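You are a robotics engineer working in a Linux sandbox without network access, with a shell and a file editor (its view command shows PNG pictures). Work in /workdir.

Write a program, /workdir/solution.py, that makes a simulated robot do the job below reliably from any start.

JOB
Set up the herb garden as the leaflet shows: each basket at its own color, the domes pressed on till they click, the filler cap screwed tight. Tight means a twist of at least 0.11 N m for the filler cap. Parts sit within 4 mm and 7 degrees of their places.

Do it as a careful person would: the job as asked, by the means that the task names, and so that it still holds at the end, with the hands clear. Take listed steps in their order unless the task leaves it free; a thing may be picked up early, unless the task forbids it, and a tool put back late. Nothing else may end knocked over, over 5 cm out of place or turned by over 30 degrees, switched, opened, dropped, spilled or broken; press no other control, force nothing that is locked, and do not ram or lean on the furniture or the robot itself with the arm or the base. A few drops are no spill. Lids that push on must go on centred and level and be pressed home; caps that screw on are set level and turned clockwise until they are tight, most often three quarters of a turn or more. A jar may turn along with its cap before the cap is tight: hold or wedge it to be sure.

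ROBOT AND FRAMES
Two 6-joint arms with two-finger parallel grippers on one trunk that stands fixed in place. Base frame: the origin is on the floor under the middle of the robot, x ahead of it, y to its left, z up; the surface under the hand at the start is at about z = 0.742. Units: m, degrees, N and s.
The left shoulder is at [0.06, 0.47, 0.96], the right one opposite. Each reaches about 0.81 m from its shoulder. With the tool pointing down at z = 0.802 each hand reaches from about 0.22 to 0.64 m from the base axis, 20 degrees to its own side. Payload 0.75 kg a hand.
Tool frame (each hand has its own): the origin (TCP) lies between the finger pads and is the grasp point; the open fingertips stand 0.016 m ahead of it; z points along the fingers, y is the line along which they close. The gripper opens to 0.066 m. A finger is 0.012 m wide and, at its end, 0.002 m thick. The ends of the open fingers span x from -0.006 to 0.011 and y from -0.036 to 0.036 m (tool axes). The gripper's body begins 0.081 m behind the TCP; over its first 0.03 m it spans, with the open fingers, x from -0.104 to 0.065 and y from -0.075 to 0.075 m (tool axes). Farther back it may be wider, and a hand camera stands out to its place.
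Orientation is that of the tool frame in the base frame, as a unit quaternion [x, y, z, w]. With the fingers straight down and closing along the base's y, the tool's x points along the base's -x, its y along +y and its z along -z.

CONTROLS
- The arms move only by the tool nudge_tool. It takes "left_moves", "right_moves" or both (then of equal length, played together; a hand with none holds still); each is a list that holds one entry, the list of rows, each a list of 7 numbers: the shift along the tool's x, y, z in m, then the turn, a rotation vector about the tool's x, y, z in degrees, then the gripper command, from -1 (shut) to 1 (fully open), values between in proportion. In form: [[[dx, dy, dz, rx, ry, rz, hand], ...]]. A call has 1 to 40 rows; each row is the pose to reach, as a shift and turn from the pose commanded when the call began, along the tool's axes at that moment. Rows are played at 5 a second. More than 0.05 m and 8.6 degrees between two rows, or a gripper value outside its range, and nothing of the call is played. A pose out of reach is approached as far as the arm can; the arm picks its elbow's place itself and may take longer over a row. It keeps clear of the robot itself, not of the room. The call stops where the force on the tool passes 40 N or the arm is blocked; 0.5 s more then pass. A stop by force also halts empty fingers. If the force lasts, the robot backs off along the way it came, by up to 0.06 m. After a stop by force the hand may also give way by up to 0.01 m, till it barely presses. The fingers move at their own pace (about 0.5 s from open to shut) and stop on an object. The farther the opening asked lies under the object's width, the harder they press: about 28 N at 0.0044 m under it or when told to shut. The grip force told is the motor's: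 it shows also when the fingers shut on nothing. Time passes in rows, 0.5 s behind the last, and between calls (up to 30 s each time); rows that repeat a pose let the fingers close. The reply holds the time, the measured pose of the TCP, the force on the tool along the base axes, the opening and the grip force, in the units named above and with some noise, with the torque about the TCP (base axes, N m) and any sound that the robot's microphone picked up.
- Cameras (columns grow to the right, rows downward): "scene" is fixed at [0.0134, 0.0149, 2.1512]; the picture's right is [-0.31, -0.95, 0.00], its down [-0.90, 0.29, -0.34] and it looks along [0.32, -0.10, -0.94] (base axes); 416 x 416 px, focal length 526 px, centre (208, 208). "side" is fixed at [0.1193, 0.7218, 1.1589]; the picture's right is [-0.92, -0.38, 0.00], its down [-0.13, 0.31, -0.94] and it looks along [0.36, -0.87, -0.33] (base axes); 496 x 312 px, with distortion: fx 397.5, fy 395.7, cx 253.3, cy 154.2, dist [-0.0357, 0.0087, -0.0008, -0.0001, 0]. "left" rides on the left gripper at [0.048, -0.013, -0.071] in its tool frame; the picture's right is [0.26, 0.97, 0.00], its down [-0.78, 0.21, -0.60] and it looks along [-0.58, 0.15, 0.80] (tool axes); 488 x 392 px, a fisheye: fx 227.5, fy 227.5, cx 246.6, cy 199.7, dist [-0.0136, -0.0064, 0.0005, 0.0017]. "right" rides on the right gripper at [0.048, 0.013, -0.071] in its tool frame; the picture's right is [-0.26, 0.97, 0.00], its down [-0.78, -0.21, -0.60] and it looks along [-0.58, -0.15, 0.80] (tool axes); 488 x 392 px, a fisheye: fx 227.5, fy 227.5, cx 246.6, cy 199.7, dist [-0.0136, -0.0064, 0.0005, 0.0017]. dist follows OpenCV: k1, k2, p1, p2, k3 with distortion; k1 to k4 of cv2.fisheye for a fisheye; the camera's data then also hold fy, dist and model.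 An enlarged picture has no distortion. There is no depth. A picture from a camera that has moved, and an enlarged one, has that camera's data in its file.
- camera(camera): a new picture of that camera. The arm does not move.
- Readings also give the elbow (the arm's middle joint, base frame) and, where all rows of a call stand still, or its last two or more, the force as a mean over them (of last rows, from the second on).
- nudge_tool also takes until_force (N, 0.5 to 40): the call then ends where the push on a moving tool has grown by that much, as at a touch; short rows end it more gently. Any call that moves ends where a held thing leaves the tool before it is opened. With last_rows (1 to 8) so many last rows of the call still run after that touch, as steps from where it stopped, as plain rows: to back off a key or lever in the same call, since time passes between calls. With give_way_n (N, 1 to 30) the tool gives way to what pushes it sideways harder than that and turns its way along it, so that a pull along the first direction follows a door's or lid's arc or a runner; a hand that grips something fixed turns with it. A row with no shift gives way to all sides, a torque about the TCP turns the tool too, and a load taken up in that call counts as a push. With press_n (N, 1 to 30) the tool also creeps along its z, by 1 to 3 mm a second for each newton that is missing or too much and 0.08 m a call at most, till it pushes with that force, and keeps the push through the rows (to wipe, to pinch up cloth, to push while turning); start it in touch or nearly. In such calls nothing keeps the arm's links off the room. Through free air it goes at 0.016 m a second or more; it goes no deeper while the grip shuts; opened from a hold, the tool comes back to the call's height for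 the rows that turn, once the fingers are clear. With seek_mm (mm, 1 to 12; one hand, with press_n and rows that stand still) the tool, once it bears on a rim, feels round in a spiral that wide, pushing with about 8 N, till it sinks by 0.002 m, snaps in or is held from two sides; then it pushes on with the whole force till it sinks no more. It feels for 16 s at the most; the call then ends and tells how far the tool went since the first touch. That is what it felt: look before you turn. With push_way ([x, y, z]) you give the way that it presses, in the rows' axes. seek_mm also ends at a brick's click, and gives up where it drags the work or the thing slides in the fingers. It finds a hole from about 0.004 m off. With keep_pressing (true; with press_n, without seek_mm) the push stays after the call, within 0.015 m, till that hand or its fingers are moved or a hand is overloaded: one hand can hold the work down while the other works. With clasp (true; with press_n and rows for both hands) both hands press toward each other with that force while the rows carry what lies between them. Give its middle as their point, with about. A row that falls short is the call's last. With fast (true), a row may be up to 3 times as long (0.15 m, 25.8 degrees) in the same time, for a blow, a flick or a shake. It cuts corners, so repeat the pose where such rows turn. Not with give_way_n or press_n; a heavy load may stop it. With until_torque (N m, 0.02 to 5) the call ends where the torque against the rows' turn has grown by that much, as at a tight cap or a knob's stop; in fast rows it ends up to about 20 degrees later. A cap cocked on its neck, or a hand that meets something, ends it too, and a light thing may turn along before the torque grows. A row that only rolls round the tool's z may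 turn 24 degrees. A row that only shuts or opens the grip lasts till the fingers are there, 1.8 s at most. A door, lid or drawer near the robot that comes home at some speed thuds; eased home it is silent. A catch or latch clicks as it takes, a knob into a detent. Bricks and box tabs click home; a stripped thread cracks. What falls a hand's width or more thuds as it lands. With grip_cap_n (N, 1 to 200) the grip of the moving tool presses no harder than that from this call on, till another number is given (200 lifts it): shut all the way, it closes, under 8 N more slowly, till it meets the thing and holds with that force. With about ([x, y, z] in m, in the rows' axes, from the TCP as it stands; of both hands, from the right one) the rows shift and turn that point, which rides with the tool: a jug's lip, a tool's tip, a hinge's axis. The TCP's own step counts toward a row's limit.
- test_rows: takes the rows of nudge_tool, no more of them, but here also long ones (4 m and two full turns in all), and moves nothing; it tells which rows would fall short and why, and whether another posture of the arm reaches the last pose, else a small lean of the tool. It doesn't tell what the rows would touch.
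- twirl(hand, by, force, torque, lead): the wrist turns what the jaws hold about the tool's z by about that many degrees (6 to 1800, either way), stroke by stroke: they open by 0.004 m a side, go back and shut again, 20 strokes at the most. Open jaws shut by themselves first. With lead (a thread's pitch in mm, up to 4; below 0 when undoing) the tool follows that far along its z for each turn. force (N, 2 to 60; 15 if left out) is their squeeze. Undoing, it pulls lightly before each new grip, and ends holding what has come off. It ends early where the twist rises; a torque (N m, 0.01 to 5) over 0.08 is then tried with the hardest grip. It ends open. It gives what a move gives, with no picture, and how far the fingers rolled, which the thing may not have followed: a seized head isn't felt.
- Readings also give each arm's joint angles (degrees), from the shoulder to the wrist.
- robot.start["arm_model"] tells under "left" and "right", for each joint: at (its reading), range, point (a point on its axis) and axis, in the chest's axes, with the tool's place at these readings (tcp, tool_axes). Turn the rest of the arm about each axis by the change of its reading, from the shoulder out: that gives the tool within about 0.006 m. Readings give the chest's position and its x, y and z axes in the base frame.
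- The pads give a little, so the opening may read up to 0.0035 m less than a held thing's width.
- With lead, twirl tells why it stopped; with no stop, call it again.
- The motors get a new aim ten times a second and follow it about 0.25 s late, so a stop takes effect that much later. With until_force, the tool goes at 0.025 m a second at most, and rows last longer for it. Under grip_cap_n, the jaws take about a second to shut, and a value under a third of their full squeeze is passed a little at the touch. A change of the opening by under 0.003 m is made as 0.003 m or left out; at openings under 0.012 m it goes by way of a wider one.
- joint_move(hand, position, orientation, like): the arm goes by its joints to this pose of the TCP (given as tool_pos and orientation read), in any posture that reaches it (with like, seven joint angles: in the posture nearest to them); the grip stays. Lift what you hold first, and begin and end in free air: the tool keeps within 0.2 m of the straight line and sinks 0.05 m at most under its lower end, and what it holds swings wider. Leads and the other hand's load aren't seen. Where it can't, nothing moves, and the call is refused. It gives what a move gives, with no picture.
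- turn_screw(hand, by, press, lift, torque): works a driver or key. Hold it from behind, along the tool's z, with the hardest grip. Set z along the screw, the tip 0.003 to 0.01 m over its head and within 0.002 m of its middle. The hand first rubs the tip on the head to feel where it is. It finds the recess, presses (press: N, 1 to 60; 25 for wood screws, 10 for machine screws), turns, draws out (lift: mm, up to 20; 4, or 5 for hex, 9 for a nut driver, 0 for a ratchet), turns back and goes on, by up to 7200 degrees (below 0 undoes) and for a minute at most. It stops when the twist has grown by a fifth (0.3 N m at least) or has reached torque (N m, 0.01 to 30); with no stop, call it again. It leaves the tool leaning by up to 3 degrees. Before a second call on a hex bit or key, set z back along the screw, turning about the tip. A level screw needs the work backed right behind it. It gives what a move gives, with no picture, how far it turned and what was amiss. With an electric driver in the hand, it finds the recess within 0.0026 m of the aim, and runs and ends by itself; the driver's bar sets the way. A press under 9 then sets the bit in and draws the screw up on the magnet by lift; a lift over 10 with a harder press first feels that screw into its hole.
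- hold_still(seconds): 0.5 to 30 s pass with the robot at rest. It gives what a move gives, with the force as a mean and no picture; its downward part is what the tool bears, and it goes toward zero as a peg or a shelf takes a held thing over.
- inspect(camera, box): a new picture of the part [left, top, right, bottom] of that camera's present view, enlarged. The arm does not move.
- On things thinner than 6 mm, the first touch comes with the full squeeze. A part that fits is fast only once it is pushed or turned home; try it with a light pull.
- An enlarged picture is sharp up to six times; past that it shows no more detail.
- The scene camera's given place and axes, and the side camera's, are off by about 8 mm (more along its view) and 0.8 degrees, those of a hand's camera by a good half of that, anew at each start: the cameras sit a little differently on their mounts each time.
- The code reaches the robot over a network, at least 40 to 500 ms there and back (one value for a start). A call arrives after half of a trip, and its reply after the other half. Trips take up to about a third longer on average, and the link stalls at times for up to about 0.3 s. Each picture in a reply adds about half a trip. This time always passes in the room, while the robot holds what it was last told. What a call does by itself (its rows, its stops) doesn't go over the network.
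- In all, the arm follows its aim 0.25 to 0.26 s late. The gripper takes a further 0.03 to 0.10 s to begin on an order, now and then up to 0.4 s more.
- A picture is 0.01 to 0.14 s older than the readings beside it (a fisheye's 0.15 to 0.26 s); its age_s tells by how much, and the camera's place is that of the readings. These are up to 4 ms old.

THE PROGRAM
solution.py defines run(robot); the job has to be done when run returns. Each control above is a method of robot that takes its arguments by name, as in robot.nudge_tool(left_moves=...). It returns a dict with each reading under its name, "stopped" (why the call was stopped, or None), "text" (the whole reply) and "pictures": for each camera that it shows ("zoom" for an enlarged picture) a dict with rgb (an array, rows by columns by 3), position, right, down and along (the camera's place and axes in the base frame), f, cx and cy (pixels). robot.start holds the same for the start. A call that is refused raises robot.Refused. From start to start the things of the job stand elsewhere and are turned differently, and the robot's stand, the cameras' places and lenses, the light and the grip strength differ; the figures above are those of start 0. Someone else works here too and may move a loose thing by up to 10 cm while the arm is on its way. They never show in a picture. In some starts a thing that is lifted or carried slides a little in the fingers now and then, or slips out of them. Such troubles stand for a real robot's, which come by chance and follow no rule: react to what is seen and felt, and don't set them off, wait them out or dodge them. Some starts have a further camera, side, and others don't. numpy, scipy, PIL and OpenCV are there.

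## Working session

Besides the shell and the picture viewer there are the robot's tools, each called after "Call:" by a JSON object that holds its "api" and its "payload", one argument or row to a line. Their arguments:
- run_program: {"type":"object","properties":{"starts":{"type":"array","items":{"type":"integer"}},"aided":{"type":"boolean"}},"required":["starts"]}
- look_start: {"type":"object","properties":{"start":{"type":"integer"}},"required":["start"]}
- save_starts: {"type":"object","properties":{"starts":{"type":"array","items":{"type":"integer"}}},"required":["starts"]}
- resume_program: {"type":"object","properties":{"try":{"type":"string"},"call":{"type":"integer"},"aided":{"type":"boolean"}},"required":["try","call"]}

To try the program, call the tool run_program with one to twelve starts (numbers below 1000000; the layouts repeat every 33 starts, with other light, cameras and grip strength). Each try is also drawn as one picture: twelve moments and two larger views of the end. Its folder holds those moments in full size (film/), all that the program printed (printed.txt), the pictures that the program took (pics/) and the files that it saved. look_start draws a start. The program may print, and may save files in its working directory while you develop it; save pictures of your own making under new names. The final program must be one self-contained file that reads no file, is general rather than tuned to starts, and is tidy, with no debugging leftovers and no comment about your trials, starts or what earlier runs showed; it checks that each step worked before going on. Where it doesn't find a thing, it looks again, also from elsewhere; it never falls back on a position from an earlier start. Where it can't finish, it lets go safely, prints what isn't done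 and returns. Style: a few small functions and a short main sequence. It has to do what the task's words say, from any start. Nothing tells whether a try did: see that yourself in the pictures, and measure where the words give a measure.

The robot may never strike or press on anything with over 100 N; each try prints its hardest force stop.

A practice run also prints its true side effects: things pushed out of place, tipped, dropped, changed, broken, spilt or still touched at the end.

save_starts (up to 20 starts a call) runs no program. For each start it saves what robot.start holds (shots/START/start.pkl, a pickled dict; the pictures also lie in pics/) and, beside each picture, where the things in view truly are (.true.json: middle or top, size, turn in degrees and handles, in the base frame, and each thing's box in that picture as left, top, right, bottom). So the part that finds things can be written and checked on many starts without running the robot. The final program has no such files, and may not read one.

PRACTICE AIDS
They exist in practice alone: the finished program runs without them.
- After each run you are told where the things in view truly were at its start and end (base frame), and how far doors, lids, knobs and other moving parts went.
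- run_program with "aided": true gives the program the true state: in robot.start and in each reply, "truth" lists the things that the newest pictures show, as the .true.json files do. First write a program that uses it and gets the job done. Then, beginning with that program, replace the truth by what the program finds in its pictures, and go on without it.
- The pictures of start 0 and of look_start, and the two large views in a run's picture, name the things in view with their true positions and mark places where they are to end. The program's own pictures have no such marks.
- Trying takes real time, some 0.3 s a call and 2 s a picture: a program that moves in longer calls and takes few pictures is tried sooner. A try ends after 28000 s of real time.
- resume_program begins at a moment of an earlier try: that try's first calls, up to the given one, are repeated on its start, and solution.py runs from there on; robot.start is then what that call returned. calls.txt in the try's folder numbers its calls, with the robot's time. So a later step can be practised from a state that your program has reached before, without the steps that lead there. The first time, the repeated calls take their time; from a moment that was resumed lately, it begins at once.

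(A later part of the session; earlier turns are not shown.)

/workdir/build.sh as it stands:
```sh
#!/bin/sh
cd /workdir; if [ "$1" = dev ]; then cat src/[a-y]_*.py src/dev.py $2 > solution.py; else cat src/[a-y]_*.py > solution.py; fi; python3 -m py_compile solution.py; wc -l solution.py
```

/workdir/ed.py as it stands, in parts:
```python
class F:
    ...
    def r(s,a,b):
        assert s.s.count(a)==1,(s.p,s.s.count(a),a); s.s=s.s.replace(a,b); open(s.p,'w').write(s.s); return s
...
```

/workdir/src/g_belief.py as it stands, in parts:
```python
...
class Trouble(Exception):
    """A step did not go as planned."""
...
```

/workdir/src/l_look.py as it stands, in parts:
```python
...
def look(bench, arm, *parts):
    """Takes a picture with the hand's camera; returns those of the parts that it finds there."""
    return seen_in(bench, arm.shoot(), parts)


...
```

```bash
cd /workdir && cat src/e_parts.py; cat seg.sh low.sh show.py ed.py
```

```text
# ---------------------------------------------------------------- the kit (mm; z up from each part's foot)

RIM, FLOOR, CRADLE, SOCKET, SOCKET_FLOOR = 67, 6, (-70, 24), (0, 67.5), 30
LIP, DECK_TOP, NECK, NECK_TOP = 6.5, 10.7, (100, 33), 19.7
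HOLES = [(57 * k, -12) for k in range(-2, 3)]
FLANGE, LAMP_SOCKET = 36, (0, 46)


def tank_shape():
    s = Shape(box(-150, 150, -55, -51, 0, 65.4), box(-150, 150, 51, 55, 0, 65.4), box(-150, -146, -55, 55, 0, 65.4),
              box(146, 150, -55, 55, 0, 65.4), box(-150, 150, -55, 55, 0, FLOOR), box(-15.5, 15.5, 55, 80, 0, 65.7))
    s.frame(-150, 150, -55, 55, 65.4, (30, 14), gap=6)
    s.frame(-146.2, 146.2, -51.2, 51.2, 65.4, (10, 4), 1, gap=6)
    s.frame(-150, 150, -55, 55, 0.2, (20, 8), gap=6)
    s.frame(-11.4, 11.4, 59.2, 75.9, 65.7, (7, 6), 1, gap=1)
    s.line((-15, 80, 65.7), (15, 80, 65.7), 6, Y)
    x, y = CRADLE
    for e in (-1, 1):
        s.line((e * 15.5, 57, 65.7), (e * 15.5, 80, 65.7), 5, e * X)
        s.line((e * 15.5, 80, 5), (e * 15.5, 80, 65), 5, e * X)
        s.line((x + e * 24, y - 17, 13.8), (x + e * 24, y + 17, 13.8), 4, e * X)
        for f in (-1, 1):
            s.line((x + e * 14, y + f * 19, 13.8), (x + e * 22, y + f * 19, 13.8), 2, f * Y)
    return s


def deck_shape():
    s = Shape(box(-150, 150, -55, 55, LIP, DECK_TOP), cone(12, DECK_TOP, 12, NECK_TOP, *NECK),
              box(-145, 145, -50, 50, 0, LIP))
    s.frame(-150, 150, -55, 55, DECK_TOP, (30, 12), 1, gap=2)
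    s.frame(-150, 150, -55, 55, LIP, (30, 12), 1, gap=2)
    for x, y in HOLES:
        s.circle(15.5, DECK_TOP, 16, x, y)
        s.frame(x - 22.1, x + 22.1, -52, -36.7, DECK_TOP + 0.2, (6, 3), -1, gap=1)
    s.circle(12, NECK_TOP, 12, *NECK)
    s.circle(9, NECK_TOP, 12, *NECK, step=1)
    s.block(-29.8, 29.8, 22, 34, 7, 30.8, 2.5, (4, 1, 1))
    return s


def basket_shape():
    s = Shape(cone(12.4, 0, 14.7, FLANGE), cone(21, FLANGE, 21, 39), cone(15.5, 39, 15.5, 50))
    for r, z, count in ((15.5, 50, 24), (13.4, 50, 24), (21, FLANGE, 32), (21, 39, 32), (12.4, 0.2, 24)):
        s.circle(r, z, count)
    s.side((0, 0, 0), 12.4, (0, 0, FLANGE), 14.7, 8)
    s.side((0, 0, 39), 15.5, (0, 0, 50), 15.5, 3)
    return s


def sponge_shape():
    s = Shape(cone(9.1, 0, 11.9, 34), cone(11.9, 34, 11.8, 56))
    s.circle(11.8, 56, 24)
    s.circle(9.1, 0.1, 24)
    s.circle(3, 56.1, 6, step=1)
    s.side((0, 0, 0), 9.1, (0, 0, 34), 11.9, 10)
    s.side((0, 0, 34), 11.9, (0, 0, 56), 11.8, 7)
    return s


def dome_shape():
    s = Shape(cone(19.1, 0, 18.95, 21), cone(18.95, 21, 15.8, 28.3), cone(15.8, 28.3, 8.4, 31.5))
    s.circle(19.1, 0.1, 48)
    s.side((0, 0, 0), 19.1, (0, 0, 21), 18.95, 8)
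    s.shoulder(8.45, 21, 10.5, 40)
    return s


def pump_shape():
    s = Shape(cone(5, 34, 5, 46))
    s.block(-19.9, 19.9, -14.9, 14.9, 0, 33.8, 2.5, (10, 8, 8))
    s.circle(5, 46, 14)
    s.circle(3.2, 46, 10, step=1)
    return s


def cap_shape():
    s = Shape(cone(16.5, 0, 16.2, 15.3), cone(16.2, 15.3, 4, 17))
    s.circle(16.5, 0.2, 40)
    s.circle(16.2, 15.3, 32)
    s.side((0, 0, 0), 16.5, (0, 0, 14), 16.5, 5)
    return s


def post_shape():
    s = Shape()
    s.block(-10.9, 10.9, -7.9, 7.9, -79.9, 79.9, 0.5, (8, 6, 24))
    return s


def lamp_shape():
    s = Shape()
    s.block(-109.8, 109.8, -58.4, -12.6, 0.5, 18, 3, (30, 10, 2))
    s.block(-15, 15, -16, 37, 0.5, 18, 2, (0, 10, 0))
    s.block(-15.4, 15.4, 33.6, 58.4, 0, 31.2, 0.7, (8, 6, 6))
    for x in np.linspace(50, 90, 7):
        for e in (-1, 1):
            s.frame(e * x - 0.9, e * x + 0.9, -49, -22, 18.1, (1, 2), 1)
    return s


def leaflet_shape():
    s = Shape(Solid([(x, y, z) for x in (-210, 210) for y, z in ((0, 0), (0, 4), (150.5, 265), (150.5, 0))]))
    s.line((-210, 0, 3), (210, 0, 3), 30, -Y)
    s.line((-210, 150.5, 265), (210, 150.5, 265), 30, Y)
    for e in (-1, 1):
        s.line((e * 210, 0, 4), (e * 210, 150.5, 265), 20, e * X)
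    return s


TIP, OPEN, SPARE = np.array([4.2, 0, 15]) * MM, 66 * MM, 10 * MM


@cache
def finger_shape(width):
    """Both fingers in the tool's frame, at an opening in mm."""
    s = Shape()
    for e in (-1, 1):
        def at(x, y, z):
            return np.array([x, e * (y + width / 2), z])
        tip = [at(x, y, 16.3) for x in (-0.6, 8.9) for y in (0, 1.7)]
        root = [at(x, y, z) for x, z in ((19.3, -38), (-26, -53), (19, -53)) for y in (6.3, 26.7)]
        bulge = [at(x, y, z) for x, z in ((19, -38), (27.5, -48), (27, -55), (-26, -53), (20, -82), (-20, -82))
                 for y in (7, 27)]
        s.solids += [Solid(tip + root), Solid(bulge)]
        s.line(at(8, 0, 16.5), at(0.3, -0.2, 16.1), 8, Z, 1)
        s.line(at(-0.6, -0.2, 16), at(-25.1, 6.6, -51), 24, -X, 1)
        s.line(at(8.7, 1.66, 16.54), at(16.6, 20.5, -24.1), 20, e * Y, 1)
        s.line(at(11, 1.17, 5.7), at(19.3, 5.9, -37.6), 6, X)
        s.line(at(2.3, 1.9, -2), at(-16.8, 7.1, -55), 8, X)
    return s


@cache
def gripper_shape(width):
    """Fingers, rail, camera, side block and wrist."""
    return Shape(*finger_shape(width).solids, box(-25, 25, -75, 75, -105, -81), box(38, 65, -25, 25, -90, -67),
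                 box(-104, -50, -24, 24, -150, -97), box(-34, 34, -40, 40, -220, -105))


def gripper_dots(width):
    return gripper_shape(round(min(width, OPEN) / MM)).dots


def turns(count):
    return [pose(turn=Z * 2 * np.pi * k / count) for k in range(count)]


class Grip:
    """A way to hold a part: the tool's pose in the part's frame, with the fingertips at a point in mm.
    Tilted fingers reach a little past that point."""

    def __init__(self, point, width, heading, tilt, cost):
        self.T = (pose(np.array(point) * MM, Z * heading * DEG) @ pose(4 * MM * np.sin(tilt * DEG) * X, Y * (180 - tilt) * DEG)
                  @ pose(-TIP))
        self.width, self.cost = width * MM, cost


def grips(point, width, headings=(0,), tilts=range(-40, 51, 10), cost=0):
    return [Grip(point, width, heading, tilt, cost) for heading in headings for tilt in tilts]


class Kind:
    """What is known of a sort of part: alike are the turns that leave it the same; its weight and the squeeze
    that it bears are in N. Its feet are the points that go into its seat, by depth and with so much play, in mm.
    rests are the turns in degrees with which it can lie on the table, the usual one first. Soft parts give in a grip."""

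    def __init__(self, shape, alike, ways=(), weight=0, squeeze=28, soft=False, depth=0, play=1, feet=(0 * X,),
                 rests=(0 * X,)):
        self.shape, self.alike, self.round = shape, np.array(alike), len(alike) > 4
        self.weight, self.squeeze, self.soft = weight, squeeze, soft
        self.depth, self.play, self.feet = depth * MM, play * MM, np.array(feet) * MM
        self.grips = [grip for grip in ways if shape.distance(apply(grip.T, gripper_dots(grip.width + SPARE))).min() > MM]
        self.rests = [self.lying(turn * DEG) for turn in rests]
        self.middle = (shape.corners().max(0) + shape.corners().min(0)) / 2

    def lying(self, turn):
        """The part's pose on the table after this turn."""
        return pose(-Z * apply(pose(turn=turn), self.shape.corners())[:, 2].min(), turn)


ROUND, FAR = turns(24), range(20, 61, 5)
LEAFLET, TANK = Kind(leaflet_shape(), turns(1)), Kind(tank_shape(), turns(1))
PUMP = Kind(pump_shape(), turns(2), grips((0, 0, 24), 40, (90,)) + grips((0, 0, 24), 30)
            + grips((0, 0, 38), 10, range(0, 180, 30), (0, 10, 20), 3)
            + grips((0, 0, 41), 10, range(0, 180, 30), FAR, 4), weight=0.6, depth=8,
            feet=((-20, 0, 0), (20, 0, 0)), rests=(0 * X, 90 * X, 90 * Y))
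DECK = Kind(deck_shape(), turns(1), grips((0, 28, 19), 12, (0, 180)), weight=2.2, depth=LIP, play=0.9,
            feet=((-145, 0, 0), (145, 0, 0), (0, -50, 0), (0, 50, 0)))
CAP = Kind(cap_shape(), ROUND, grips((0, 0, 8), 33), squeeze=18, depth=3, rests=(0 * X, 90 * X))
BASKET = Kind(basket_shape(), ROUND, grips((0, 0, 45), 31) + grips((0, 0, 46), 31, tilts=FAR, cost=2),
              squeeze=15, depth=FLANGE, play=2, rests=(0 * X, 76.6 * X))
SPONGE = Kind(sponge_shape(), ROUND, grips((0, 0, 47), 23.6) + grips((-2, 0, 51), 23.6, tilts=FAR, cost=3),
              squeeze=6, soft=True, depth=47, play=2.5, rests=(0 * X, 86 * X))
DOME = Kind(dome_shape(), ROUND, grips((0, 0, 14), 38) + grips((-1, 0, 17), 38, tilts=FAR, cost=3),
            squeeze=10, soft=True, depth=11, play=1.2, rests=(0 * X, 90 * X))
POST = Kind(post_shape(), [T @ U for T in turns(2) for U in (pose(), pose(turn=X * np.pi))],
            grips((0, 0, 20), 22, (90,), range(-130, -29, 10)) + grips((0, 0, 20), 16, (0,), range(-130, -29, 10), 1),
            weight=0.6, depth=36, play=0.7, feet=((-11, 0, -80), (11, 0, -80)), rests=(90 * X, 90 * Y))
LAMP = Kind(lamp_shape(), turns(1), grips((0, 0, 8), 30, (90, -90)) + grips((0, 18, 8), 30, (90, -90), cost=2)
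            + grips((0, -3, 12), 30, (90,), FAR, 3) + grips((0, 2, 14), 30, (90,), FAR, 4)
            + grips((30, -35.5, 8), 46, (0, 180), cost=2) + grips((-30, -35.5, 8), 46, (0, 180), cost=2),
            weight=1.5, depth=28, play=0.7, feet=((-11, 46, 0), (11, 46, 0)))
#!/bin/sh
# seg.sh run start from to [grep pattern]
awk -v a=$3 -v b=$4 '$1>=a && $1<=b' runs/$(printf %03d $1)_*start$2/dev.txt | grep -E "${5:-.}" | sed 's/  */ /g; s/ () {}//; s/\[ /[/g; s/ \]/]/g' | cut -d' ' -f2,4- | cut -c1-125
#!/bin/sh
# low.sh run start : compact insertion story
grep -E "LOWER|PLACED|TROUBLE" runs/$(printf %03d $1)_*start$2/dev.txt | awk '/LOWER/{printf "%s:%s/%s ", $5,$7,$9} /PLACED/{print "=>",$1,$3,$5,$6} /TROUBLE/{print}' | grep -E "${3:-.}"
"""show.py run start p1,p2.. [cols] [scale] [fits dir] : pictures with the fitted outlines (green found, red not)"""
import sys,pickle,glob,cv2,numpy as np,logs,mont
run,start,ps=sys.argv[1:4]; cols=int(sys.argv[4]) if len(sys.argv)>4 else 2; sc=float(sys.argv[5]) if len(sys.argv)>5 else 1.5
d=sys.argv[6] if len(sys.argv)>6 else glob.glob(f'runs/{int(run):03d}_*start{start}')[0]
P=[list(r['pictures'].values())[0] for n,k,r in logs.load(run,start)[1:] if r.get('pictures')]
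F=[]
if d!='-':
  f=open(d+'/fits.pkl','rb')
  while True:
    try: F.append(pickle.load(f))
    except Exception: break
ims=[]
for p in ps.split(','):
    crop=p.endswith('c'); p=int(p.rstrip('c')); s=sc*(2 if crop else 1)
    im=cv2.resize(np.uint8(P[p-1]['rgb'])[:,:,::-1],None,fx=s,fy=s,interpolation=cv2.INTER_CUBIC)
    for n,name,share,px,found in F:
        if n==p:
            for q,ok in zip(px,found): cv2.circle(im,tuple(int(a) for a in ((q+0.5)*s-0.5)*16),13,(0,255,0) if ok>.5 else (0,0,255),-1,cv2.LINE_AA,4)
    if crop: h,w=im.shape[:2]; im=im[h//4:h*3//4,w//4:w*3//4].copy()
    cv2.putText(im,str(p),(3,16),0,.6,(0,255,255),2); ims.append(im)
mont.mont(ims,'v/a.png',cols)
class F:
    def __init__(s,name): s.p='/workdir/src/'+name+'.py'; s.s=open(s.p).read()
    def r(s,a,b):
        assert s.s.count(a)==1,(s.p,s.s.count(a),a); s.s=s.s.replace(a,b); open(s.p,'w').write(s.s); return s
    def between(s,a,b,new):
        i=s.s.index(a); j=s.s.index(b,i) if b else len(s.s); s.s=s.s[:i]+new+s.s[j:]; open(s.p,'w').write(s.s); return s
```

```bash
cd /workdir && cat > t.py <<'E'
from ed import F
F('m_handle').r("""    if not look(bench, arm, part):
        raise Trouble('it is not where it was')""","""    if not look(bench, arm, part):
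        part.missed.append(part.T)
        raise Trouble('it is not where it was')""")
E
python3 t.py && ./build.sh dev && python3 mock.py 3 | tail -5; df -h /workdir | tail -1; du -sh runs
```

```text
1964 solution.py
FETCH sponge|STROKE L-0 x210|layout 3 t 1023 calls 365 pics 234 cpu 23
/dev/vda        252G  5.9G   76G   8% /
4.0G	runs
```

Call:
{"api": "run_program", "payload": {
  "starts": [39,40,41,42,43,45]
}}

```text
start 39: the program ran to its end; ended at 1134 s after 736 calls; force stops 0; side effects: none; picture: runs/018_start39/film.png
truly, at the start (base frame, m): herb garden tank middle [0.43, -0.127, 0.765], turned -94.0 degrees; garden pump middle [0.23, -0.294, 0.755], turned 71.0 degrees; herb garden deck middle [0.279, 0.166, 0.747], turned -90.0 degrees; green pod basket middle [0.306, -0.277, 0.757], turned -8.0 degrees; peat sponge middle [0.398, -0.311, 0.76], turned 133.0 degrees; yellow pod basket middle [0.319, -0.046, 0.757], turned -88.0 degrees; peat sponge middle [0.576, -0.053, 0.76], turned 175.0 degrees; blue pod basket middle [0.283, -0.396, 0.757], turned -58.0 degrees; peat sponge middle [0.525, -0.187, 0.76], turned -92.0 degrees; purple pod basket middle [0.321, -0.107, 0.757], turned 84.0 degrees; peat sponge middle [0.548, -0.243, 0.76], turned -109.0 degrees; orange pod basket middle [0.229, -0.136, 0.757], turned -143.0 degrees; peat sponge middle [0.439, -0.399, 0.76], turned -177.0 degrees; lamp post middle [0.332, -0.527, 0.74], turned -101.0 degrees; grow lamp middle [0.609, -0.478, 0.748], turned 163.0 degrees; filler cap middle [0.356, -0.378, 0.74], turned 63.0 degrees
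truly, at the end (base frame, m): herb garden tank middle [0.427, -0.127, 0.765], turned -93.0 degrees; garden pump middle [0.442, -0.058, 0.761], turned 86.0 degrees; herb garden deck middle [0.415, -0.126, 0.807], turned -92.0 degrees; green pod basket middle [0.408, -0.012, 0.792], turned 78.0 degrees; peat sponge middle [0.402, -0.181, 0.798], turned 90.0 degrees; yellow pod basket middle [0.405, -0.069, 0.792], turned -47.0 degrees; peat sponge middle [0.41, -0.012, 0.798], turned -146.0 degrees; blue pod basket middle [0.404, -0.126, 0.792], turned -31.0 degrees; peat sponge middle [0.405, -0.068, 0.798], turned -95.0 degrees; purple pod basket middle [0.402, -0.182, 0.792], turned -156.0 degrees; peat sponge middle [0.403, -0.126, 0.798], turned -97.0 degrees; orange pod basket middle [0.399, -0.239, 0.792], turned -130.0 degrees; peat sponge middle [0.4, -0.239, 0.798], turned -149.0 degrees; lamp post middle [0.481, -0.13, 0.842], turned 87.0 degrees; grow lamp middle [0.433, -0.127, 0.909], turned -93.0 degrees; filler cap middle [0.444, -0.227, 0.812], turned 90.0 degrees
pump: it is out of reach

start 40: the program ran to its end; ended at 1651 s after 870 calls; force stops 0; side effects: none; picture: runs/018_start40/film.png
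truly, at the start (base frame, m): herb garden tank middle [0.441, -0.017, 0.77], turned -93.0 degrees; garden pump middle [0.56, -0.007, 0.76], turned 132.0 degrees; herb garden deck middle [0.28, 0.246, 0.753], turned -87.0 degrees; green pod basket middle [0.352, -0.26, 0.762], turned 11.0 degrees; peat sponge middle [0.276, -0.269, 0.765], turned 172.0 degrees; yellow pod basket middle [0.3, 0.019, 0.762], turned -117.0 degrees; peat sponge middle [0.356, -0.317, 0.765], turned 90.0 degrees; blue pod basket middle [0.24, -0.195, 0.762], turned 88.0 degrees; peat sponge middle [0.609, 0.072, 0.765], turned -126.0 degrees; purple pod basket middle [0.319, -0.104, 0.762], turned -4.0 degrees; peat sponge middle [0.251, -0.122, 0.765], turned -75.0 degrees; orange pod basket middle [0.244, -0.057, 0.762], turned -88.0 degrees; peat sponge middle [0.245, -0.367, 0.765], turned 30.0 degrees; lamp post middle [0.37, -0.363, 0.745], turned -87.0 degrees; grow lamp middle [0.622, -0.283, 0.753], turned -80.0 degrees; filler cap middle [0.456, -0.286, 0.746], turned -107.0 degrees
truly, at the end (base frame, m): herb garden tank middle [0.44, -0.017, 0.77], turned -93.0 degrees; garden pump middle [0.455, 0.053, 0.766], turned 86.0 degrees; herb garden deck middle [0.426, -0.015, 0.813], turned -93.0 degrees; green pod basket middle [0.421, 0.101, 0.797], turned -114.0 degrees; peat sponge middle [0.413, -0.016, 0.803], turned 79.0 degrees; yellow pod basket middle [0.418, 0.043, 0.797], turned -105.0 degrees; peat sponge middle [0.411, -0.07, 0.803], turned 98.0 degrees; blue pod basket middle [0.413, -0.015, 0.797], turned -23.0 degrees; peat sponge middle [0.421, 0.102, 0.803], turned 165.0 degrees; purple pod basket middle [0.411, -0.07, 0.797], turned 97.0 degrees; peat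 sponge middle [0.419, 0.043, 0.803], turned -33.0 degrees; orange pod basket middle [0.407, -0.127, 0.797], turned -75.0 degrees; peat sponge middle [0.407, -0.126, 0.803], turned 97.0 degrees; lamp post middle [0.493, -0.021, 0.848], turned -93.0 degrees; grow lamp middle [0.445, -0.019, 0.915], turned -93.0 degrees; filler cap middle [0.453, -0.117, 0.817], turned -96.0 degrees
dome: it is out of reach

start 41: the program ran to its end; ended at 1409 s after 765 calls; force stops 0; side effects: none; picture: runs/018_start41/film.png
truly, at the start (base frame, m): herb garden tank middle [0.545, 0.011, 0.775], turned 76.0 degrees; garden pump middle [0.303, -0.404, 0.765], turned 30.0 degrees; herb garden deck middle [0.382, 0.367, 0.758], turned -88.0 degrees; green pod basket middle [0.38, -0.074, 0.767], turned 165.0 degrees; peat sponge middle [0.707, 0.249, 0.77], turned -79.0 degrees; yellow pod basket middle [0.311, 0.071, 0.767], turned -83.0 degrees; peat sponge middle [0.411, -0.133, 0.77], turned 44.0 degrees; blue pod basket middle [0.354, -0.208, 0.767], turned -141.0 degrees; peat sponge middle [0.385, 0.073, 0.77], turned 147.0 degrees; purple pod basket middle [0.306, -0.105, 0.767], turned 24.0 degrees; peat sponge middle [0.372, 0.135, 0.77], turned -100.0 degrees; orange pod basket middle [0.284, -0.015, 0.767], turned -89.0 degrees; peat sponge middle [0.465, -0.383, 0.77], turned -174.0 degrees; lamp post middle [0.344, -0.343, 0.75], turned -97.0 degrees; grow lamp middle [0.581, -0.306, 0.758], turned -97.0 degrees; filler cap middle [0.485, -0.22, 0.751], turned -178.0 degrees
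truly, at the end (base frame, m): herb garden tank middle [0.545, 0.011, 0.775], turned 76.0 degrees; garden pump middle [0.517, -0.054, 0.771], turned -106.0 degrees; herb garden deck middle [0.557, 0.008, 0.818], turned 75.0 degrees; green pod basket middle [0.541, -0.105, 0.802], turned 152.0 degrees; peat sponge middle [0.598, 0.115, 0.808], turned -94.0 degrees; yellow pod basket middle [0.57, -0.061, 0.827], turned -129.0 degrees; peat sponge middle [0.562, -0.056, 0.826], turned -147.0 degrees; blue pod basket middle [0.57, 0.005, 0.802], turned 13.0 degrees; peat sponge middle [0.569, 0.005, 0.808], turned 77.0 degrees; purple pod basket middle [0.583, 0.06, 0.802], turned 64.0 degrees; peat sponge middle [0.582, 0.06, 0.808], turned 140.0 degrees; orange pod basket middle [0.598, 0.116, 0.802], turned -15.0 degrees; peat sponge middle [0.465, -0.383, 0.77], turned -174.0 degrees; lamp post middle [0.344, -0.343, 0.75], turned -97.0 degrees; grow lamp middle [0.581, -0.306, 0.758], turned -97.0 degrees; filler cap middle [0.55, 0.113, 0.822], turned -117.0 degrees
sponge: it does not show in its place
sponge: no camera shows the sponge
sponge: no camera shows the sponge
sponge: no camera shows the sponge
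sponge: no camera shows the sponge
sponge: no camera shows the sponge
sponge: no camera shows the sponge
sponge: no camera shows the sponge
sponge: no camera shows the sponge
Stopped, as the sponge could not be fitted. Not done: lamp, post, sponge, sponge, dome, dome, dome, dome, dome

start 42: the program ran to its end; ended at 1199 s after 727 calls; force stops 0; side effects: none; picture: runs/018_start42/film.png
truly, at the start (base frame, m): herb garden tank middle [0.492, -0.246, 0.773], turned -100.0 degrees; garden pump middle [0.635, -0.3, 0.763], turned 8.0 degrees; herb garden deck middle [0.365, 0.052, 0.755], turned -102.0 degrees; green pod basket middle [0.33, -0.404, 0.765], turned -109.0 degrees; peat sponge middle [0.556, -0.015, 0.768], turned -40.0 degrees; yellow pod basket middle [0.348, -0.181, 0.765], turned -6.0 degrees; peat sponge middle [0.606, -0.193, 0.768], turned 68.0 degrees; blue pod basket middle [0.344, -0.482, 0.765], turned -1.0 degrees; peat sponge middle [0.47, -0.427, 0.768], turned 83.0 degrees; purple pod basket middle [0.375, -0.255, 0.765], turned -81.0 degrees; peat sponge middle [0.63, -0.376, 0.768], turned -72.0 degrees; orange pod basket middle [0.282, -0.288, 0.765], turned -158.0 degrees; peat sponge middle [0.339, -0.343, 0.768], turned -98.0 degrees; lamp post middle [0.304, -0.625, 0.748], turned -79.0 degrees; grow lamp middle [0.558, -0.603, 0.755], turned 150.0 degrees; filler cap middle [0.414, -0.501, 0.748], turned -91.0 degrees
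truly, at the end (base frame, m): herb garden tank middle [0.492, -0.246, 0.773], turned -100.0 degrees; garden pump middle [0.515, -0.18, 0.769], turned -100.0 degrees; herb garden deck middle [0.481, -0.243, 0.815], turned -101.0 degrees; green pod basket middle [0.489, -0.13, 0.8], turned -74.0 degrees; peat sponge middle [0.489, -0.13, 0.806], turned -7.0 degrees; yellow pod basket middle [0.479, -0.186, 0.8], turned -16.0 degrees; peat sponge middle [0.479, -0.186, 0.806], turned -123.0 degrees; blue pod basket middle [0.469, -0.24, 0.8], turned 34.0 degrees; peat sponge middle [0.449, -0.354, 0.806], turned 45.0 degrees; purple pod basket middle [0.458, -0.296, 0.8], turned -118.0 degrees; peat sponge middle [0.459, -0.297, 0.806], turned -46.0 degrees; orange pod basket middle [0.449, -0.354, 0.8], turned 178.0 degrees; peat sponge middle [0.47, -0.241, 0.806], turned -92.0 degrees; lamp post middle [0.545, -0.256, 0.85], turned -100.0 degrees; grow lamp middle [0.498, -0.247, 0.917], turned -100.0 degrees; filler cap middle [0.495, -0.347, 0.819], turned -58.0 degrees

start 43: the program ran to its end; ended at 137 s after 65 calls; force stops 0; side effects: none; picture: runs/018_start43/film.png
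truly, at the start (base frame, m): herb garden tank middle [0.414, -0.152, 0.773], turned -102.0 degrees; garden pump middle [0.364, -0.498, 0.763], turned 177.0 degrees; herb garden deck middle [0.3, 0.152, 0.756], turned -100.0 degrees; green pod basket middle [0.216, -0.297, 0.765], turned 35.0 degrees; peat sponge middle [0.556, -0.149, 0.768], turned 78.0 degrees; yellow pod basket middle [0.302, -0.11, 0.765], turned -59.0 degrees; peat sponge middle [0.306, -0.179, 0.768], turned 85.0 degrees; blue pod basket middle [0.269, -0.401, 0.765], turned -122.0 degrees; peat sponge middle [0.54, -0.373, 0.768], turned 99.0 degrees; purple pod basket middle [0.198, -0.218, 0.765], turned 81.0 degrees; peat sponge middle [0.274, -0.329, 0.768], turned 134.0 degrees; orange pod basket middle [0.216, -0.159, 0.765], turned -103.0 degrees; peat sponge middle [0.503, -0.251, 0.768], turned 60.0 degrees; lamp post middle [0.227, -0.497, 0.748], turned -125.0 degrees; grow lamp middle [0.563, -0.523, 0.756], turned 143.0 degrees; filler cap middle [0.341, -0.393, 0.749], turned 65.0 degrees
truly, at the end (base frame, m): herb garden tank middle [0.414, -0.152, 0.773], turned -102.0 degrees; garden pump middle [0.364, -0.498, 0.763], turned 177.0 degrees; herb garden deck middle [0.3, 0.152, 0.756], turned -100.0 degrees; green pod basket middle [0.216, -0.297, 0.765], turned 35.0 degrees; peat sponge middle [0.556, -0.149, 0.768], turned 78.0 degrees; yellow pod basket middle [0.302, -0.11, 0.765], turned -59.0 degrees; peat sponge middle [0.306, -0.179, 0.768], turned 85.0 degrees; blue pod basket middle [0.269, -0.401, 0.765], turned -122.0 degrees; peat sponge middle [0.54, -0.373, 0.768], turned 99.0 degrees; purple pod basket middle [0.198, -0.218, 0.765], turned 81.0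 degrees; peat sponge middle [0.274, -0.329, 0.768], turned 134.0 degrees; orange pod basket middle [0.216, -0.159, 0.765], turned -103.0 degrees; peat sponge middle [0.503, -0.251, 0.768], turned 60.0 degrees; lamp post middle [0.227, -0.497, 0.748], turned -125.0 degrees; grow lamp middle [0.563, -0.523, 0.756], turned 143.0 degrees; filler cap middle [0.341, -0.393, 0.749], turned 65.0 degrees
Stopped, as no camera shows the purple basket. Not done: deck, lamp, post, blue basket, green basket, orange basket, purple basket, yellow basket, filler cap, pump, sponge, sponge, sponge, sponge, sponge, dome, dome, dome, dome, dome

start 45: the program ran to its end; ended at 1105 s after 645 calls; force stops 2, the hardest at 43 N; side effects: hg dome2 is still touched; hg cap is still touched; picture: runs/018_start45/film.png
truly, at the start (base frame, m): herb garden tank middle [0.447, -0.126, 0.765], turned -94.0 degrees; garden pump middle [0.333, -0.06, 0.755], turned -167.0 degrees; herb garden deck middle [0.301, 0.149, 0.747], turned -96.0 degrees; green pod basket middle [0.311, -0.308, 0.757], turned -93.0 degrees; peat sponge middle [0.537, 0.065, 0.76], turned 61.0 degrees; yellow pod basket middle [0.27, -0.07, 0.757], turned -6.0 degrees; peat sponge middle [0.575, -0.022, 0.76], turned -15.0 degrees; blue pod basket middle [0.229, -0.379, 0.757], turned -87.0 degrees; peat sponge middle [0.346, -0.37, 0.76], turned 45.0 degrees; purple pod basket middle [0.288, -0.213, 0.757], turned 133.0 degrees; peat sponge middle [0.609, -0.217, 0.76], turned -61.0 degrees; orange pod basket middle [0.247, -0.135, 0.757], turned 80.0 degrees; peat sponge middle [0.245, -0.278, 0.76], turned -69.0 degrees; lamp post middle [0.315, -0.459, 0.74], turned -86.0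 degrees; grow lamp middle [0.556, -0.467, 0.747], turned -95.0 degrees; filler cap middle [0.43, -0.334, 0.74], turned 93.0 degrees
truly, at the end (base frame, m): herb garden tank middle [0.447, -0.126, 0.765], turned -94.0 degrees; garden pump middle [0.464, -0.058, 0.761], turned -93.0 degrees; herb garden deck middle [0.436, -0.125, 0.807], turned -94.0 degrees; green pod basket middle [0.432, -0.011, 0.792], turned 10.0 degrees; peat sponge middle [0.432, -0.012, 0.798], turned 47.0 degrees; yellow pod basket middle [0.426, -0.068, 0.792], turned -21.0 degrees; peat sponge middle [0.426, -0.068, 0.798], turned 64.0 degrees; blue pod basket middle [0.423, -0.123, 0.792], turned -48.0 degrees; peat sponge middle [0.417, -0.238, 0.798], turned 98.0 degrees; purple pod basket middle [0.421, -0.181, 0.792], turned 54.0 degrees; peat sponge middle [0.423, -0.124, 0.798], turned -53.0 degrees; orange pod basket middle [0.417, -0.238, 0.792], turned 86.0 degrees; peat sponge middle [0.421, -0.182, 0.798], turned -60.0 degrees; lamp post middle [0.315, -0.459, 0.74], turned -86.0 degrees; grow lamp middle [0.556, -0.467, 0.747], turned -95.0 degrees; filler cap middle [0.461, -0.227, 0.812], turned 173.0 degrees
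sponge: it is not between the fingers
sponge: it does not show in its place
dome: stopped in row 5 (right hand): the force on the tool passed its limit at 43 N (the readings are from after the stop); the commanded pose is now the measured one
dome: stopped in row 40 (right hand): the arm was blocked (hand on something outside); the commanded pose is now the measured one
dome: stopped in row 6 (right hand): the arm was blocked (hand on something outside); the commanded pose is now the measured one
dome: stopped in row 6 (right hand): the arm was blocked; the commanded pose is now the measured one
dome: stopped in row 6 (right hand): the arm was blocked (hand on something outside); the commanded pose is now the measured one
dome: stopped in row 6 (right hand): the arm was blocked; the commanded pose is now the measured one
dome: stopped in row 7 (right hand): the arm was blocked (hand on something outside); the commanded pose is now the measured one
dome: stopped in row 6 (right hand): the arm was blocked (hand on something outside); the commanded pose is now the measured one
Stopped, as the dome could not be fitted. Not done: lamp, post, dome, dome, dome
withdrawing: stopped in row 8 (right hand): the force on the tool passed its limit at 40 N (the readings are from after the stop); the commanded pose is now the measured one
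withdrawing: stopped in row 5 (right hand): the arm was blocked (hand on something outside); the commanded pose is now the measured one
withdrawing: stopped in row 6 (right hand): the arm was blocked (hand on something outside); the commanded pose is now the measured one
```

View /workdir/runs/018_start39/film.png

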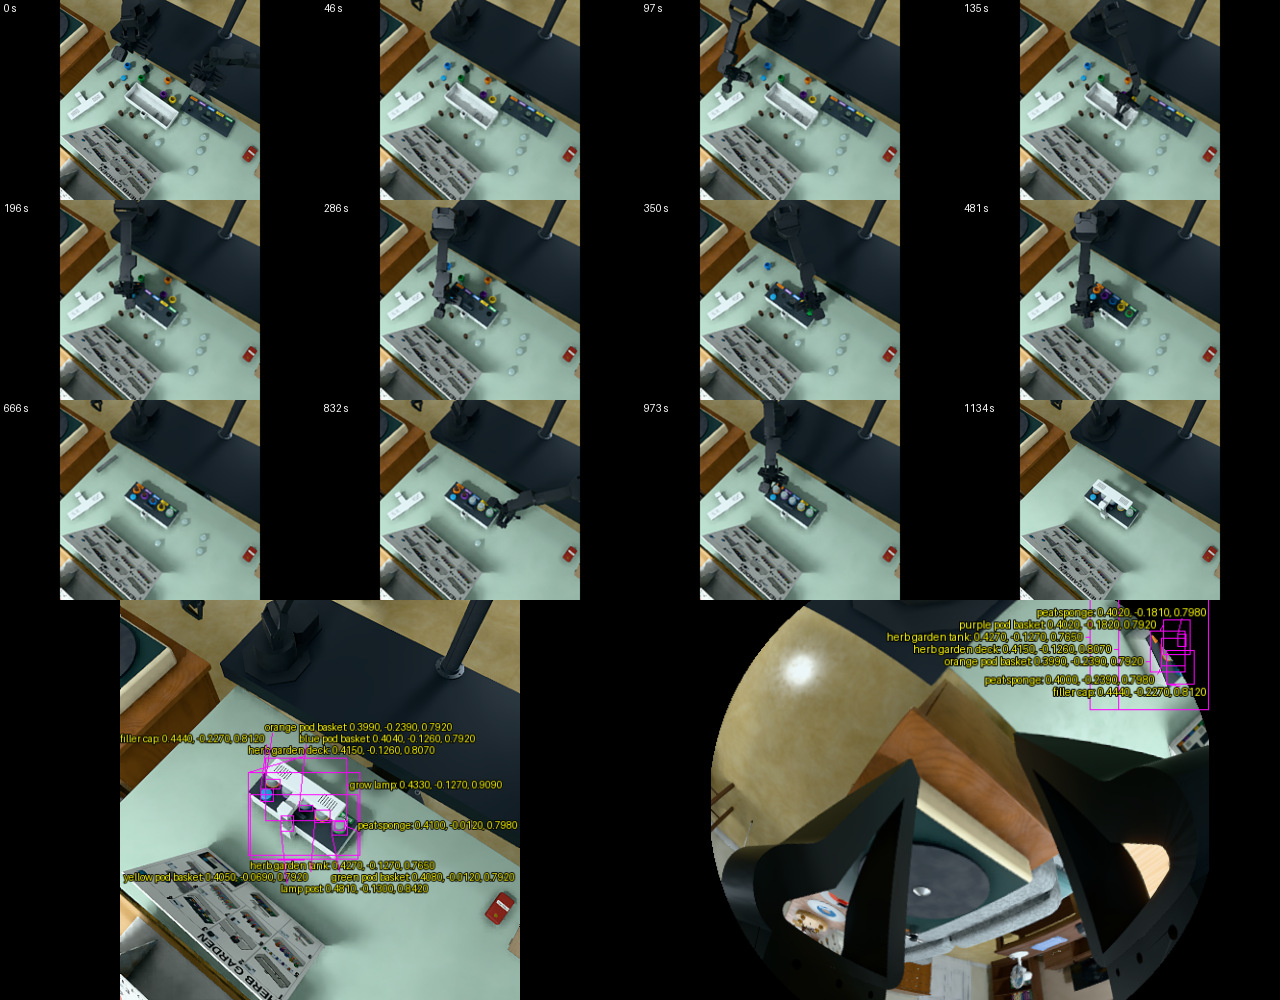

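```bash
cd /workdir; for s in 39 40 42; do echo == $s; grep -E "PLACED|TEXT|END|TROUB|FOUND" runs/018_start$s/dev.txt | sed 's/  */ /g' | grep -v "heard: snap" | cut -c1-110; done; ls runs/018_start39 runs/018_start39/film
```

```text
== 39
 46 88 p23 TROUBLE it is out of reach
 66 106 p36 FOUND pump table [ 0.39 -0.45 0.75] [-0. 1. 0.]
 85 142 p44 PLACED pump [ 1.2 -0.1 -1.1 1.7 0.2 1. ]
 114 176 p60 PLACED deck [-0.1 0.2 -0.4 -0.3 -0.2 0.1]
 187 324 p75 PLACED filler cap [ 0. 0.2 -5.2 0.9 0.2 -0. ]
 187 324 p75 PLACED deck [ 0.7 -0.3 -0.5 -0.6 0. -0.1]
 209 357 p85 PLACED green basket [-0. -0.1 0.4 0.5 0.2 -0.1]
 228 379 p93 PLACED yellow basket [-0.2 -0.5 0.6 0.3 -0.2 -0.1]
 247 402 p101 PLACED blue basket [-0.9 -0.4 0.3 0.2 -0.2 0. ]
 266 428 p109 PLACED purple basket [-0.4 0.6 0.8 0.8 -0.2 -0.1]
 285 453 p117 PLACED orange basket [-0.1 -0.7 0.6 -0. 0. -0. ]
 306 478 p126 PLACED sponge [ 0.3 0.1 -0.3 -1.2 -0.2 0.2]
 325 502 p134 PLACED sponge [-0.1 -0.4 -1.5 -0.2 -0.6 -0.2]
 344 526 p142 PLACED sponge [ 0. -1.2 -0.8 -0.2 -0.1 0.1]
 363 551 p150 PLACED sponge [ 0.4 -0.7 -0.7 -0.3 -0.1 -0.3]
 382 574 p158 PLACED sponge [ 0.2 -0.7 -1.1 -0.1 0. -0.1]
 437 660 p184 PLACED dome [-0.2 -0.3 -0.2 0.3 1.2 -0.2]
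 468 719 p194 PLACED dome [-0.1 -0.1 -1. 0.6 0.9 0. ]
 535 817 p229 PLACED dome [-0.3 0.4 -0.5 0.2 0.7 -0.2]
 588 906 p248 PLACED dome [-0. 0.4 -1.9 0.7 -0. -0.1]
 633 987 p263 PLACED dome [-0.4 -2.5 -0.8 -3.8 1. 0.1]
 691 1061 p294 PLACED post [ 0.1 0.6 -0.5 0.9 0.1 -0.1]
 730 1118 p315 PLACED lamp [-0.4 -2.1 -1. 2.1 0.3 -0.7]
 736 1134 p315 END cpu 123
== 40
 58 121 p28 PLACED pump [-1.3 -0.1 -1. 0.4 -0.2 -0.8]
 97 182 p50 PLACED deck [ 0.5 -0.2 -0.9 -0.6 0.1 0.1]
 180 370 p72 PLACED filler cap [ 0.1 0.2 -5. -0.3 0.4 -0.5]
 180 370 p72 PLACED deck [-1. -0.1 -1.2 -0.1 0.1 -0.4]
 202 411 p82 PLACED green basket [-0.4 1. 0.7 1.2 -0.2 -0.3]
 222 449 p90 PLACED yellow basket [ 0.3 1. 0.3 0.4 -0.2 -0.1]
 242 490 p98 PLACED blue basket [-0.4 -0.7 0.5 0.2 -0. 0.2]
 261 520 p106 PLACED purple basket [-0.7 0.9 0.8 0.4 0.2 0.1]
 280 551 p114 PLACED orange basket [0.2 1.4 0.6 0.2 0. 0.1]
 300 591 p122 PLACED sponge [-0.2 -0.8 -0.6 -0.1 -0.2 -0.1]
 321 624 p131 PLACED sponge [ 0.9 0.5 -0.7 -0.1 0.5 -0.2]
 343 668 p140 PLACED sponge [ 1.1 0.4 0. 0.7 -0.4 0.2]
 362 699 p148 PLACED sponge [ 0.7 1.7 -0.2 1. -0.4 -0.2]
 381 729 p156 PLACED sponge [-0.3 -0. -0.7 0.2 0.1 0.1]
 436 823 p182 PLACED dome [-0.6 0.2 0.4 0.4 0.7 -0.2]
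 464 874 p192 PLACED dome [ 0.1 -0. -1.9 1.2 -1.1 -0.2]
 508 954 p212 PLACED dome [ 0.5 -0.6 0.2 0.7 1.9 -0.2]
 537 1018 p221 PLACED dome [-0. -1.4 -0.8 0.8 0.5 -0.3]
 671 1285 p298 TROUBLE it is out of reach
 693 1328 p310 FOUND dome table [0.24 0.05 0.75] [ 0. -0. 1.]
 734 1414 p327 PLACED dome [-0.2 0.2 0. 1.6 0.7 0.3]
 808 1543 p368 PLACED post [ 1.3 2.1 -2. 0.1 0.4 -0.3]
 864 1632 p401 PLACED lamp [ 0.5 0.8 0.5 1. -0.9 -1.4]
 870 1650 p401 END cpu 173
== 42
 74 129 p34 PLACED pump [ 0.3 0.1 -0.7 0.9 0.3 -2.7]
 135 194 p71 PLACED deck [-0.7 -0.1 -0.5 -0.5 -0.2 -0.1]
 215 363 p91 PLACED filler cap [ 0.3 0.1 -4.6 -1.8 2. 0.5]
 215 363 p91 PLACED deck [-0.1 0.3 -0.3 -0.5 -0.1 -0.4]
 237 397 p101 PLACED green basket [-0.6 0.4 0.7 0.1 -0. -0.2]
 256 421 p109 PLACED yellow basket [-0.1 0.7 1.6 0.5 -0.1 -0.1]
 275 447 p117 PLACED blue basket [-0.3 -0.7 1. 0.5 -0.1 -0. ]
 294 472 p125 PLACED purple basket [-1.3 -0.2 0.6 0.3 -0.1 -0.1]
 313 498 p133 PLACED orange basket [ 0.1 0.3 1.3 0.2 -0.4 -0.1]
 334 526 p142 PLACED sponge [-0.6 -0.1 -0.2 0.1 1.4 -0.1]
 353 563 p150 PLACED sponge [-0.7 0.9 -1.9 0.9 1.1 -0. ]
 372 590 p158 PLACED sponge [ 0. 2. 0.2 2. 0.2 -0.2]
 391 616 p166 PLACED sponge [ 0.5 0.9 -1.1 0.6 0. 0.1]
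 410 642 p174 PLACED sponge [ 0.3 1.1 0.3 1.1 0.7 -0.2]
 462 742 p193 PLACED dome [-0.2 0.4 -0.8 -1.1 0.2 -0.2]
 520 850 p215 PLACED dome [-0.3 0.1 -1.8 0.2 0.2 -0.1]
 568 939 p232 PLACED dome [ 2. -1.1 1. 0.8 -3.6 -0.1]
 598 986 p243 PLACED dome [-0.3 -1.4 -1.6 2.3 -0.7 0.1]
 642 1058 p262 PLACED dome [-0.1 0.4 -1.9 1.3 -0.6 -0.2]
 678 1116 p282 PLACED post [-0.6 2.2 -1.5 1. -0.1 -0.2]
 721 1183 p306 PLACED lamp [-0.4 -1.6 -0.9 2.6 0.1 -0.5]
 727 1199 p306 END cpu 107
runs/018_start39:
calls.txt
dev.txt
film
film.png
fits.pkl
found.pkl
log.pkl
obs.pkl
pics
printed.txt
solution.py
states.pkl

runs/018_start39/film:
00_0s.png
01_46s.png
02_97s.png
03_135s.png
04_196s.png
05_286s.png
06_350s.png
07_481s.png
08_666s.png
09_832s.png
10_973s.png
11_1134s.png
```

```bash
cd /workdir && for s in 39 40 42; do echo == $s; sh low.sh 18 $s "dome|post|lamp|deck|TROUB"; done
```

```text
== 39
  46   88 p23 TROUBLE it is out of reach
10:1.4/12.4 10:1.2/11.5 10:1.1/11.2 1:0.6/1.1 => 114 p60 deck [-0.1
=> 187 p75 deck [
15:0.7/15.0 5:2.9/11.6 15:2.8/13.6 15:2.0/15.6 15:0.9/16.7 5:4.2/6.3 2:0.8/9.0 2:1.2/9.6 2:3.3/5.0 2:1.2/1.7 => 437 p184 dome [-0.2
15:1.3/13.9 15:0.4/15.6 5:1.8/3.2 => 468 p194 dome [-0.1
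15:2.0/12.1 15:1.0/17.0 5:1.9/12.2 15:1.1/15.1 5:1.5/11.9 15:2.5/18.8 15:1.1/15.8 5:1.7/10.7 15:0.7/13.2 5:2.4/10.4 15:0.2/15.7 5:0.9/10.6 15:0.7/13.9 5:0.1/6.6 2:0.2/2.7 => 535 p229 dome [-0.3
15:2.3/15.6 15:1.5/15.7 15:0.1/14.6 5:0.5/5.4 2:1.0/3.8 => 588 p248 dome [-0.
15:0.1/14.8 5:1.5/4.1 2:0.6/2.5 => 633 p263 dome [-0.4
40:1.0/40.0 40:0.9/40.1 40:1.6/40.0 30:1.8/35.9 40:0.8/38.6 40:0.4/39.8 30:0.8/30.5 13:0.6/14.7 0:0.5/0.6 => 691 p294 post [
32:2.4/34.1 32:0.9/31.9 32:1.4/31.3 22:0.7/22.1 4:0.6/5.8 0:0.6/1.6 => 730 p315 lamp [-0.4
== 40
10:0.3/7.8 1:1.3/4.5 10:3.1/7.7 10:1.2/11.7 10:2.7/8.9 1:1.5/2.7 0:0.9/1.0 => 97 p50 deck [
=> 180 p72 deck [-1.
15:0.6/16.0 5:2.5/9.9 15:0.4/14.6 5:0.9/10.4 15:1.3/16.1 15:0.3/15.4 5:0.7/9.8 15:0.7/14.9 5:0.7/4.5 2:0.5/1.9 => 436 p182 dome [-0.6
15:0.3/17.0 5:0.7/4.5 2:0.4/2.8 => 464 p192 dome [
15:0.1/17.4 5:2.2/9.0 15:0.7/15.7 5:2.4/10.7 15:0.9/14.7 5:2.0/5.1 2:1.8/3.4 => 508 p212 dome [
15:1.0/13.8 5:1.5/2.5 => 537 p221 dome [-0.
15:0.7/15.6 5:3.9/8.9 15:3.1/14.3 15:3.4/15.2 15:1.1/14.1 5:2.4/9.5 15:1.4/15.2 15:1.1/15.5 5:1.4/10.5 15:1.9/15.1 15:1.3/15.3 15:1.8/15.3 5:1.5/10.0 15:1.8/15.3 15:2.2/14.8 15:4.5/13.5 5:11.5/11.7 15:2.7/17.2 15:2.9/13.9 15:3.2/15.4 5:6.7/14.0 15:3.9/13.6 15:6.8/13.7 15:0.2/15.0 5:4.3/12.3 15:7.2/15.5 15:8.6/14.2 15:5.6/14.6 5:22.4/25.6 15:18.0/19.8 15:14.8/12.3 15:16.8/16.3 5:16.0/19.2 15:9.6/24.2  671 1285 p298 TROUBLE it is out of reach
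15:0.6/16.2 5:0.3/9.9 15:0.8/14.6 5:1.0/3.9 2:0.3/2.1 => 734 p327 dome [-0.2
40:1.3/39.8 40:1.3/40.0 40:2.4/41.0 30:4.9/36.0 40:5.2/41.4 40:3.5/42.0 40:2.4/40.8 30:8.9/37.4 40:4.3/39.8 40:1.5/40.3 40:0.3/40.5 30:1.2/30.8 13:1.3/14.8 0:0.6/1.0 => 808 p368 post [
32:1.1/35.3 32:0.3/29.9 22:2.3/28.8 32:0.6/34.8 22:1.4/15.8 0:0.8/2.1 0:2.1/2.5 0:0.4/2.5 0:1.0/2.4 0:1.2/2.2 0:1.7/2.1 0:1.7/1.5 => 864 p401 lamp [
== 42
10:1.3/11.8 10:1.6/10.2 10:1.0/11.4 1:1.9/5.1 10:1.2/9.5 10:0.3/10.4 1:1.3/5.3 10:1.3/9.5 10:1.2/9.7 10:0.8/9.5 1:3.0/5.2 10:0.7/11.5 1:1.1/2.7 0:0.5/1.7 => 135 p71 deck [-0.7
=> 215 p91 deck [-0.1
15:1.1/15.1 5:2.1/12.5 15:0.8/15.1 5:1.1/4.0 => 462 p193 dome [-0.2
15:0.9/13.8 5:2.5/9.6 15:0.7/16.1 5:1.3/5.9 2:0.9/3.1 => 520 p215 dome [-0.3
15:1.6/13.2 15:1.8/15.6 15:0.3/15.2 5:1.2/6.1 2:1.5/3.1 => 568 p232 dome [
15:0.6/15.8 5:1.2/5.1 2:1.5/2.9 => 598 p243 dome [-0.3
15:1.5/14.3 15:0.3/14.5 5:2.2/10.9 15:1.3/15.3 15:0.7/15.2 5:0.6/4.5 2:0.7/1.3 => 642 p262 dome [-0.1
40:1.1/39.2 40:1.8/40.1 40:1.0/41.0 30:0.5/32.0 15:1.1/15.2 0:1.2/-0.7 => 678 p282 post [-0.6
32:1.1/32.4 32:1.0/32.9 32:1.8/33.1 22:2.4/28.1 32:0.5/33.0 22:0.1/22.8 5:0.1/5.1 0:0.8/1.5 => 721 p306 lamp [-0.4
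```

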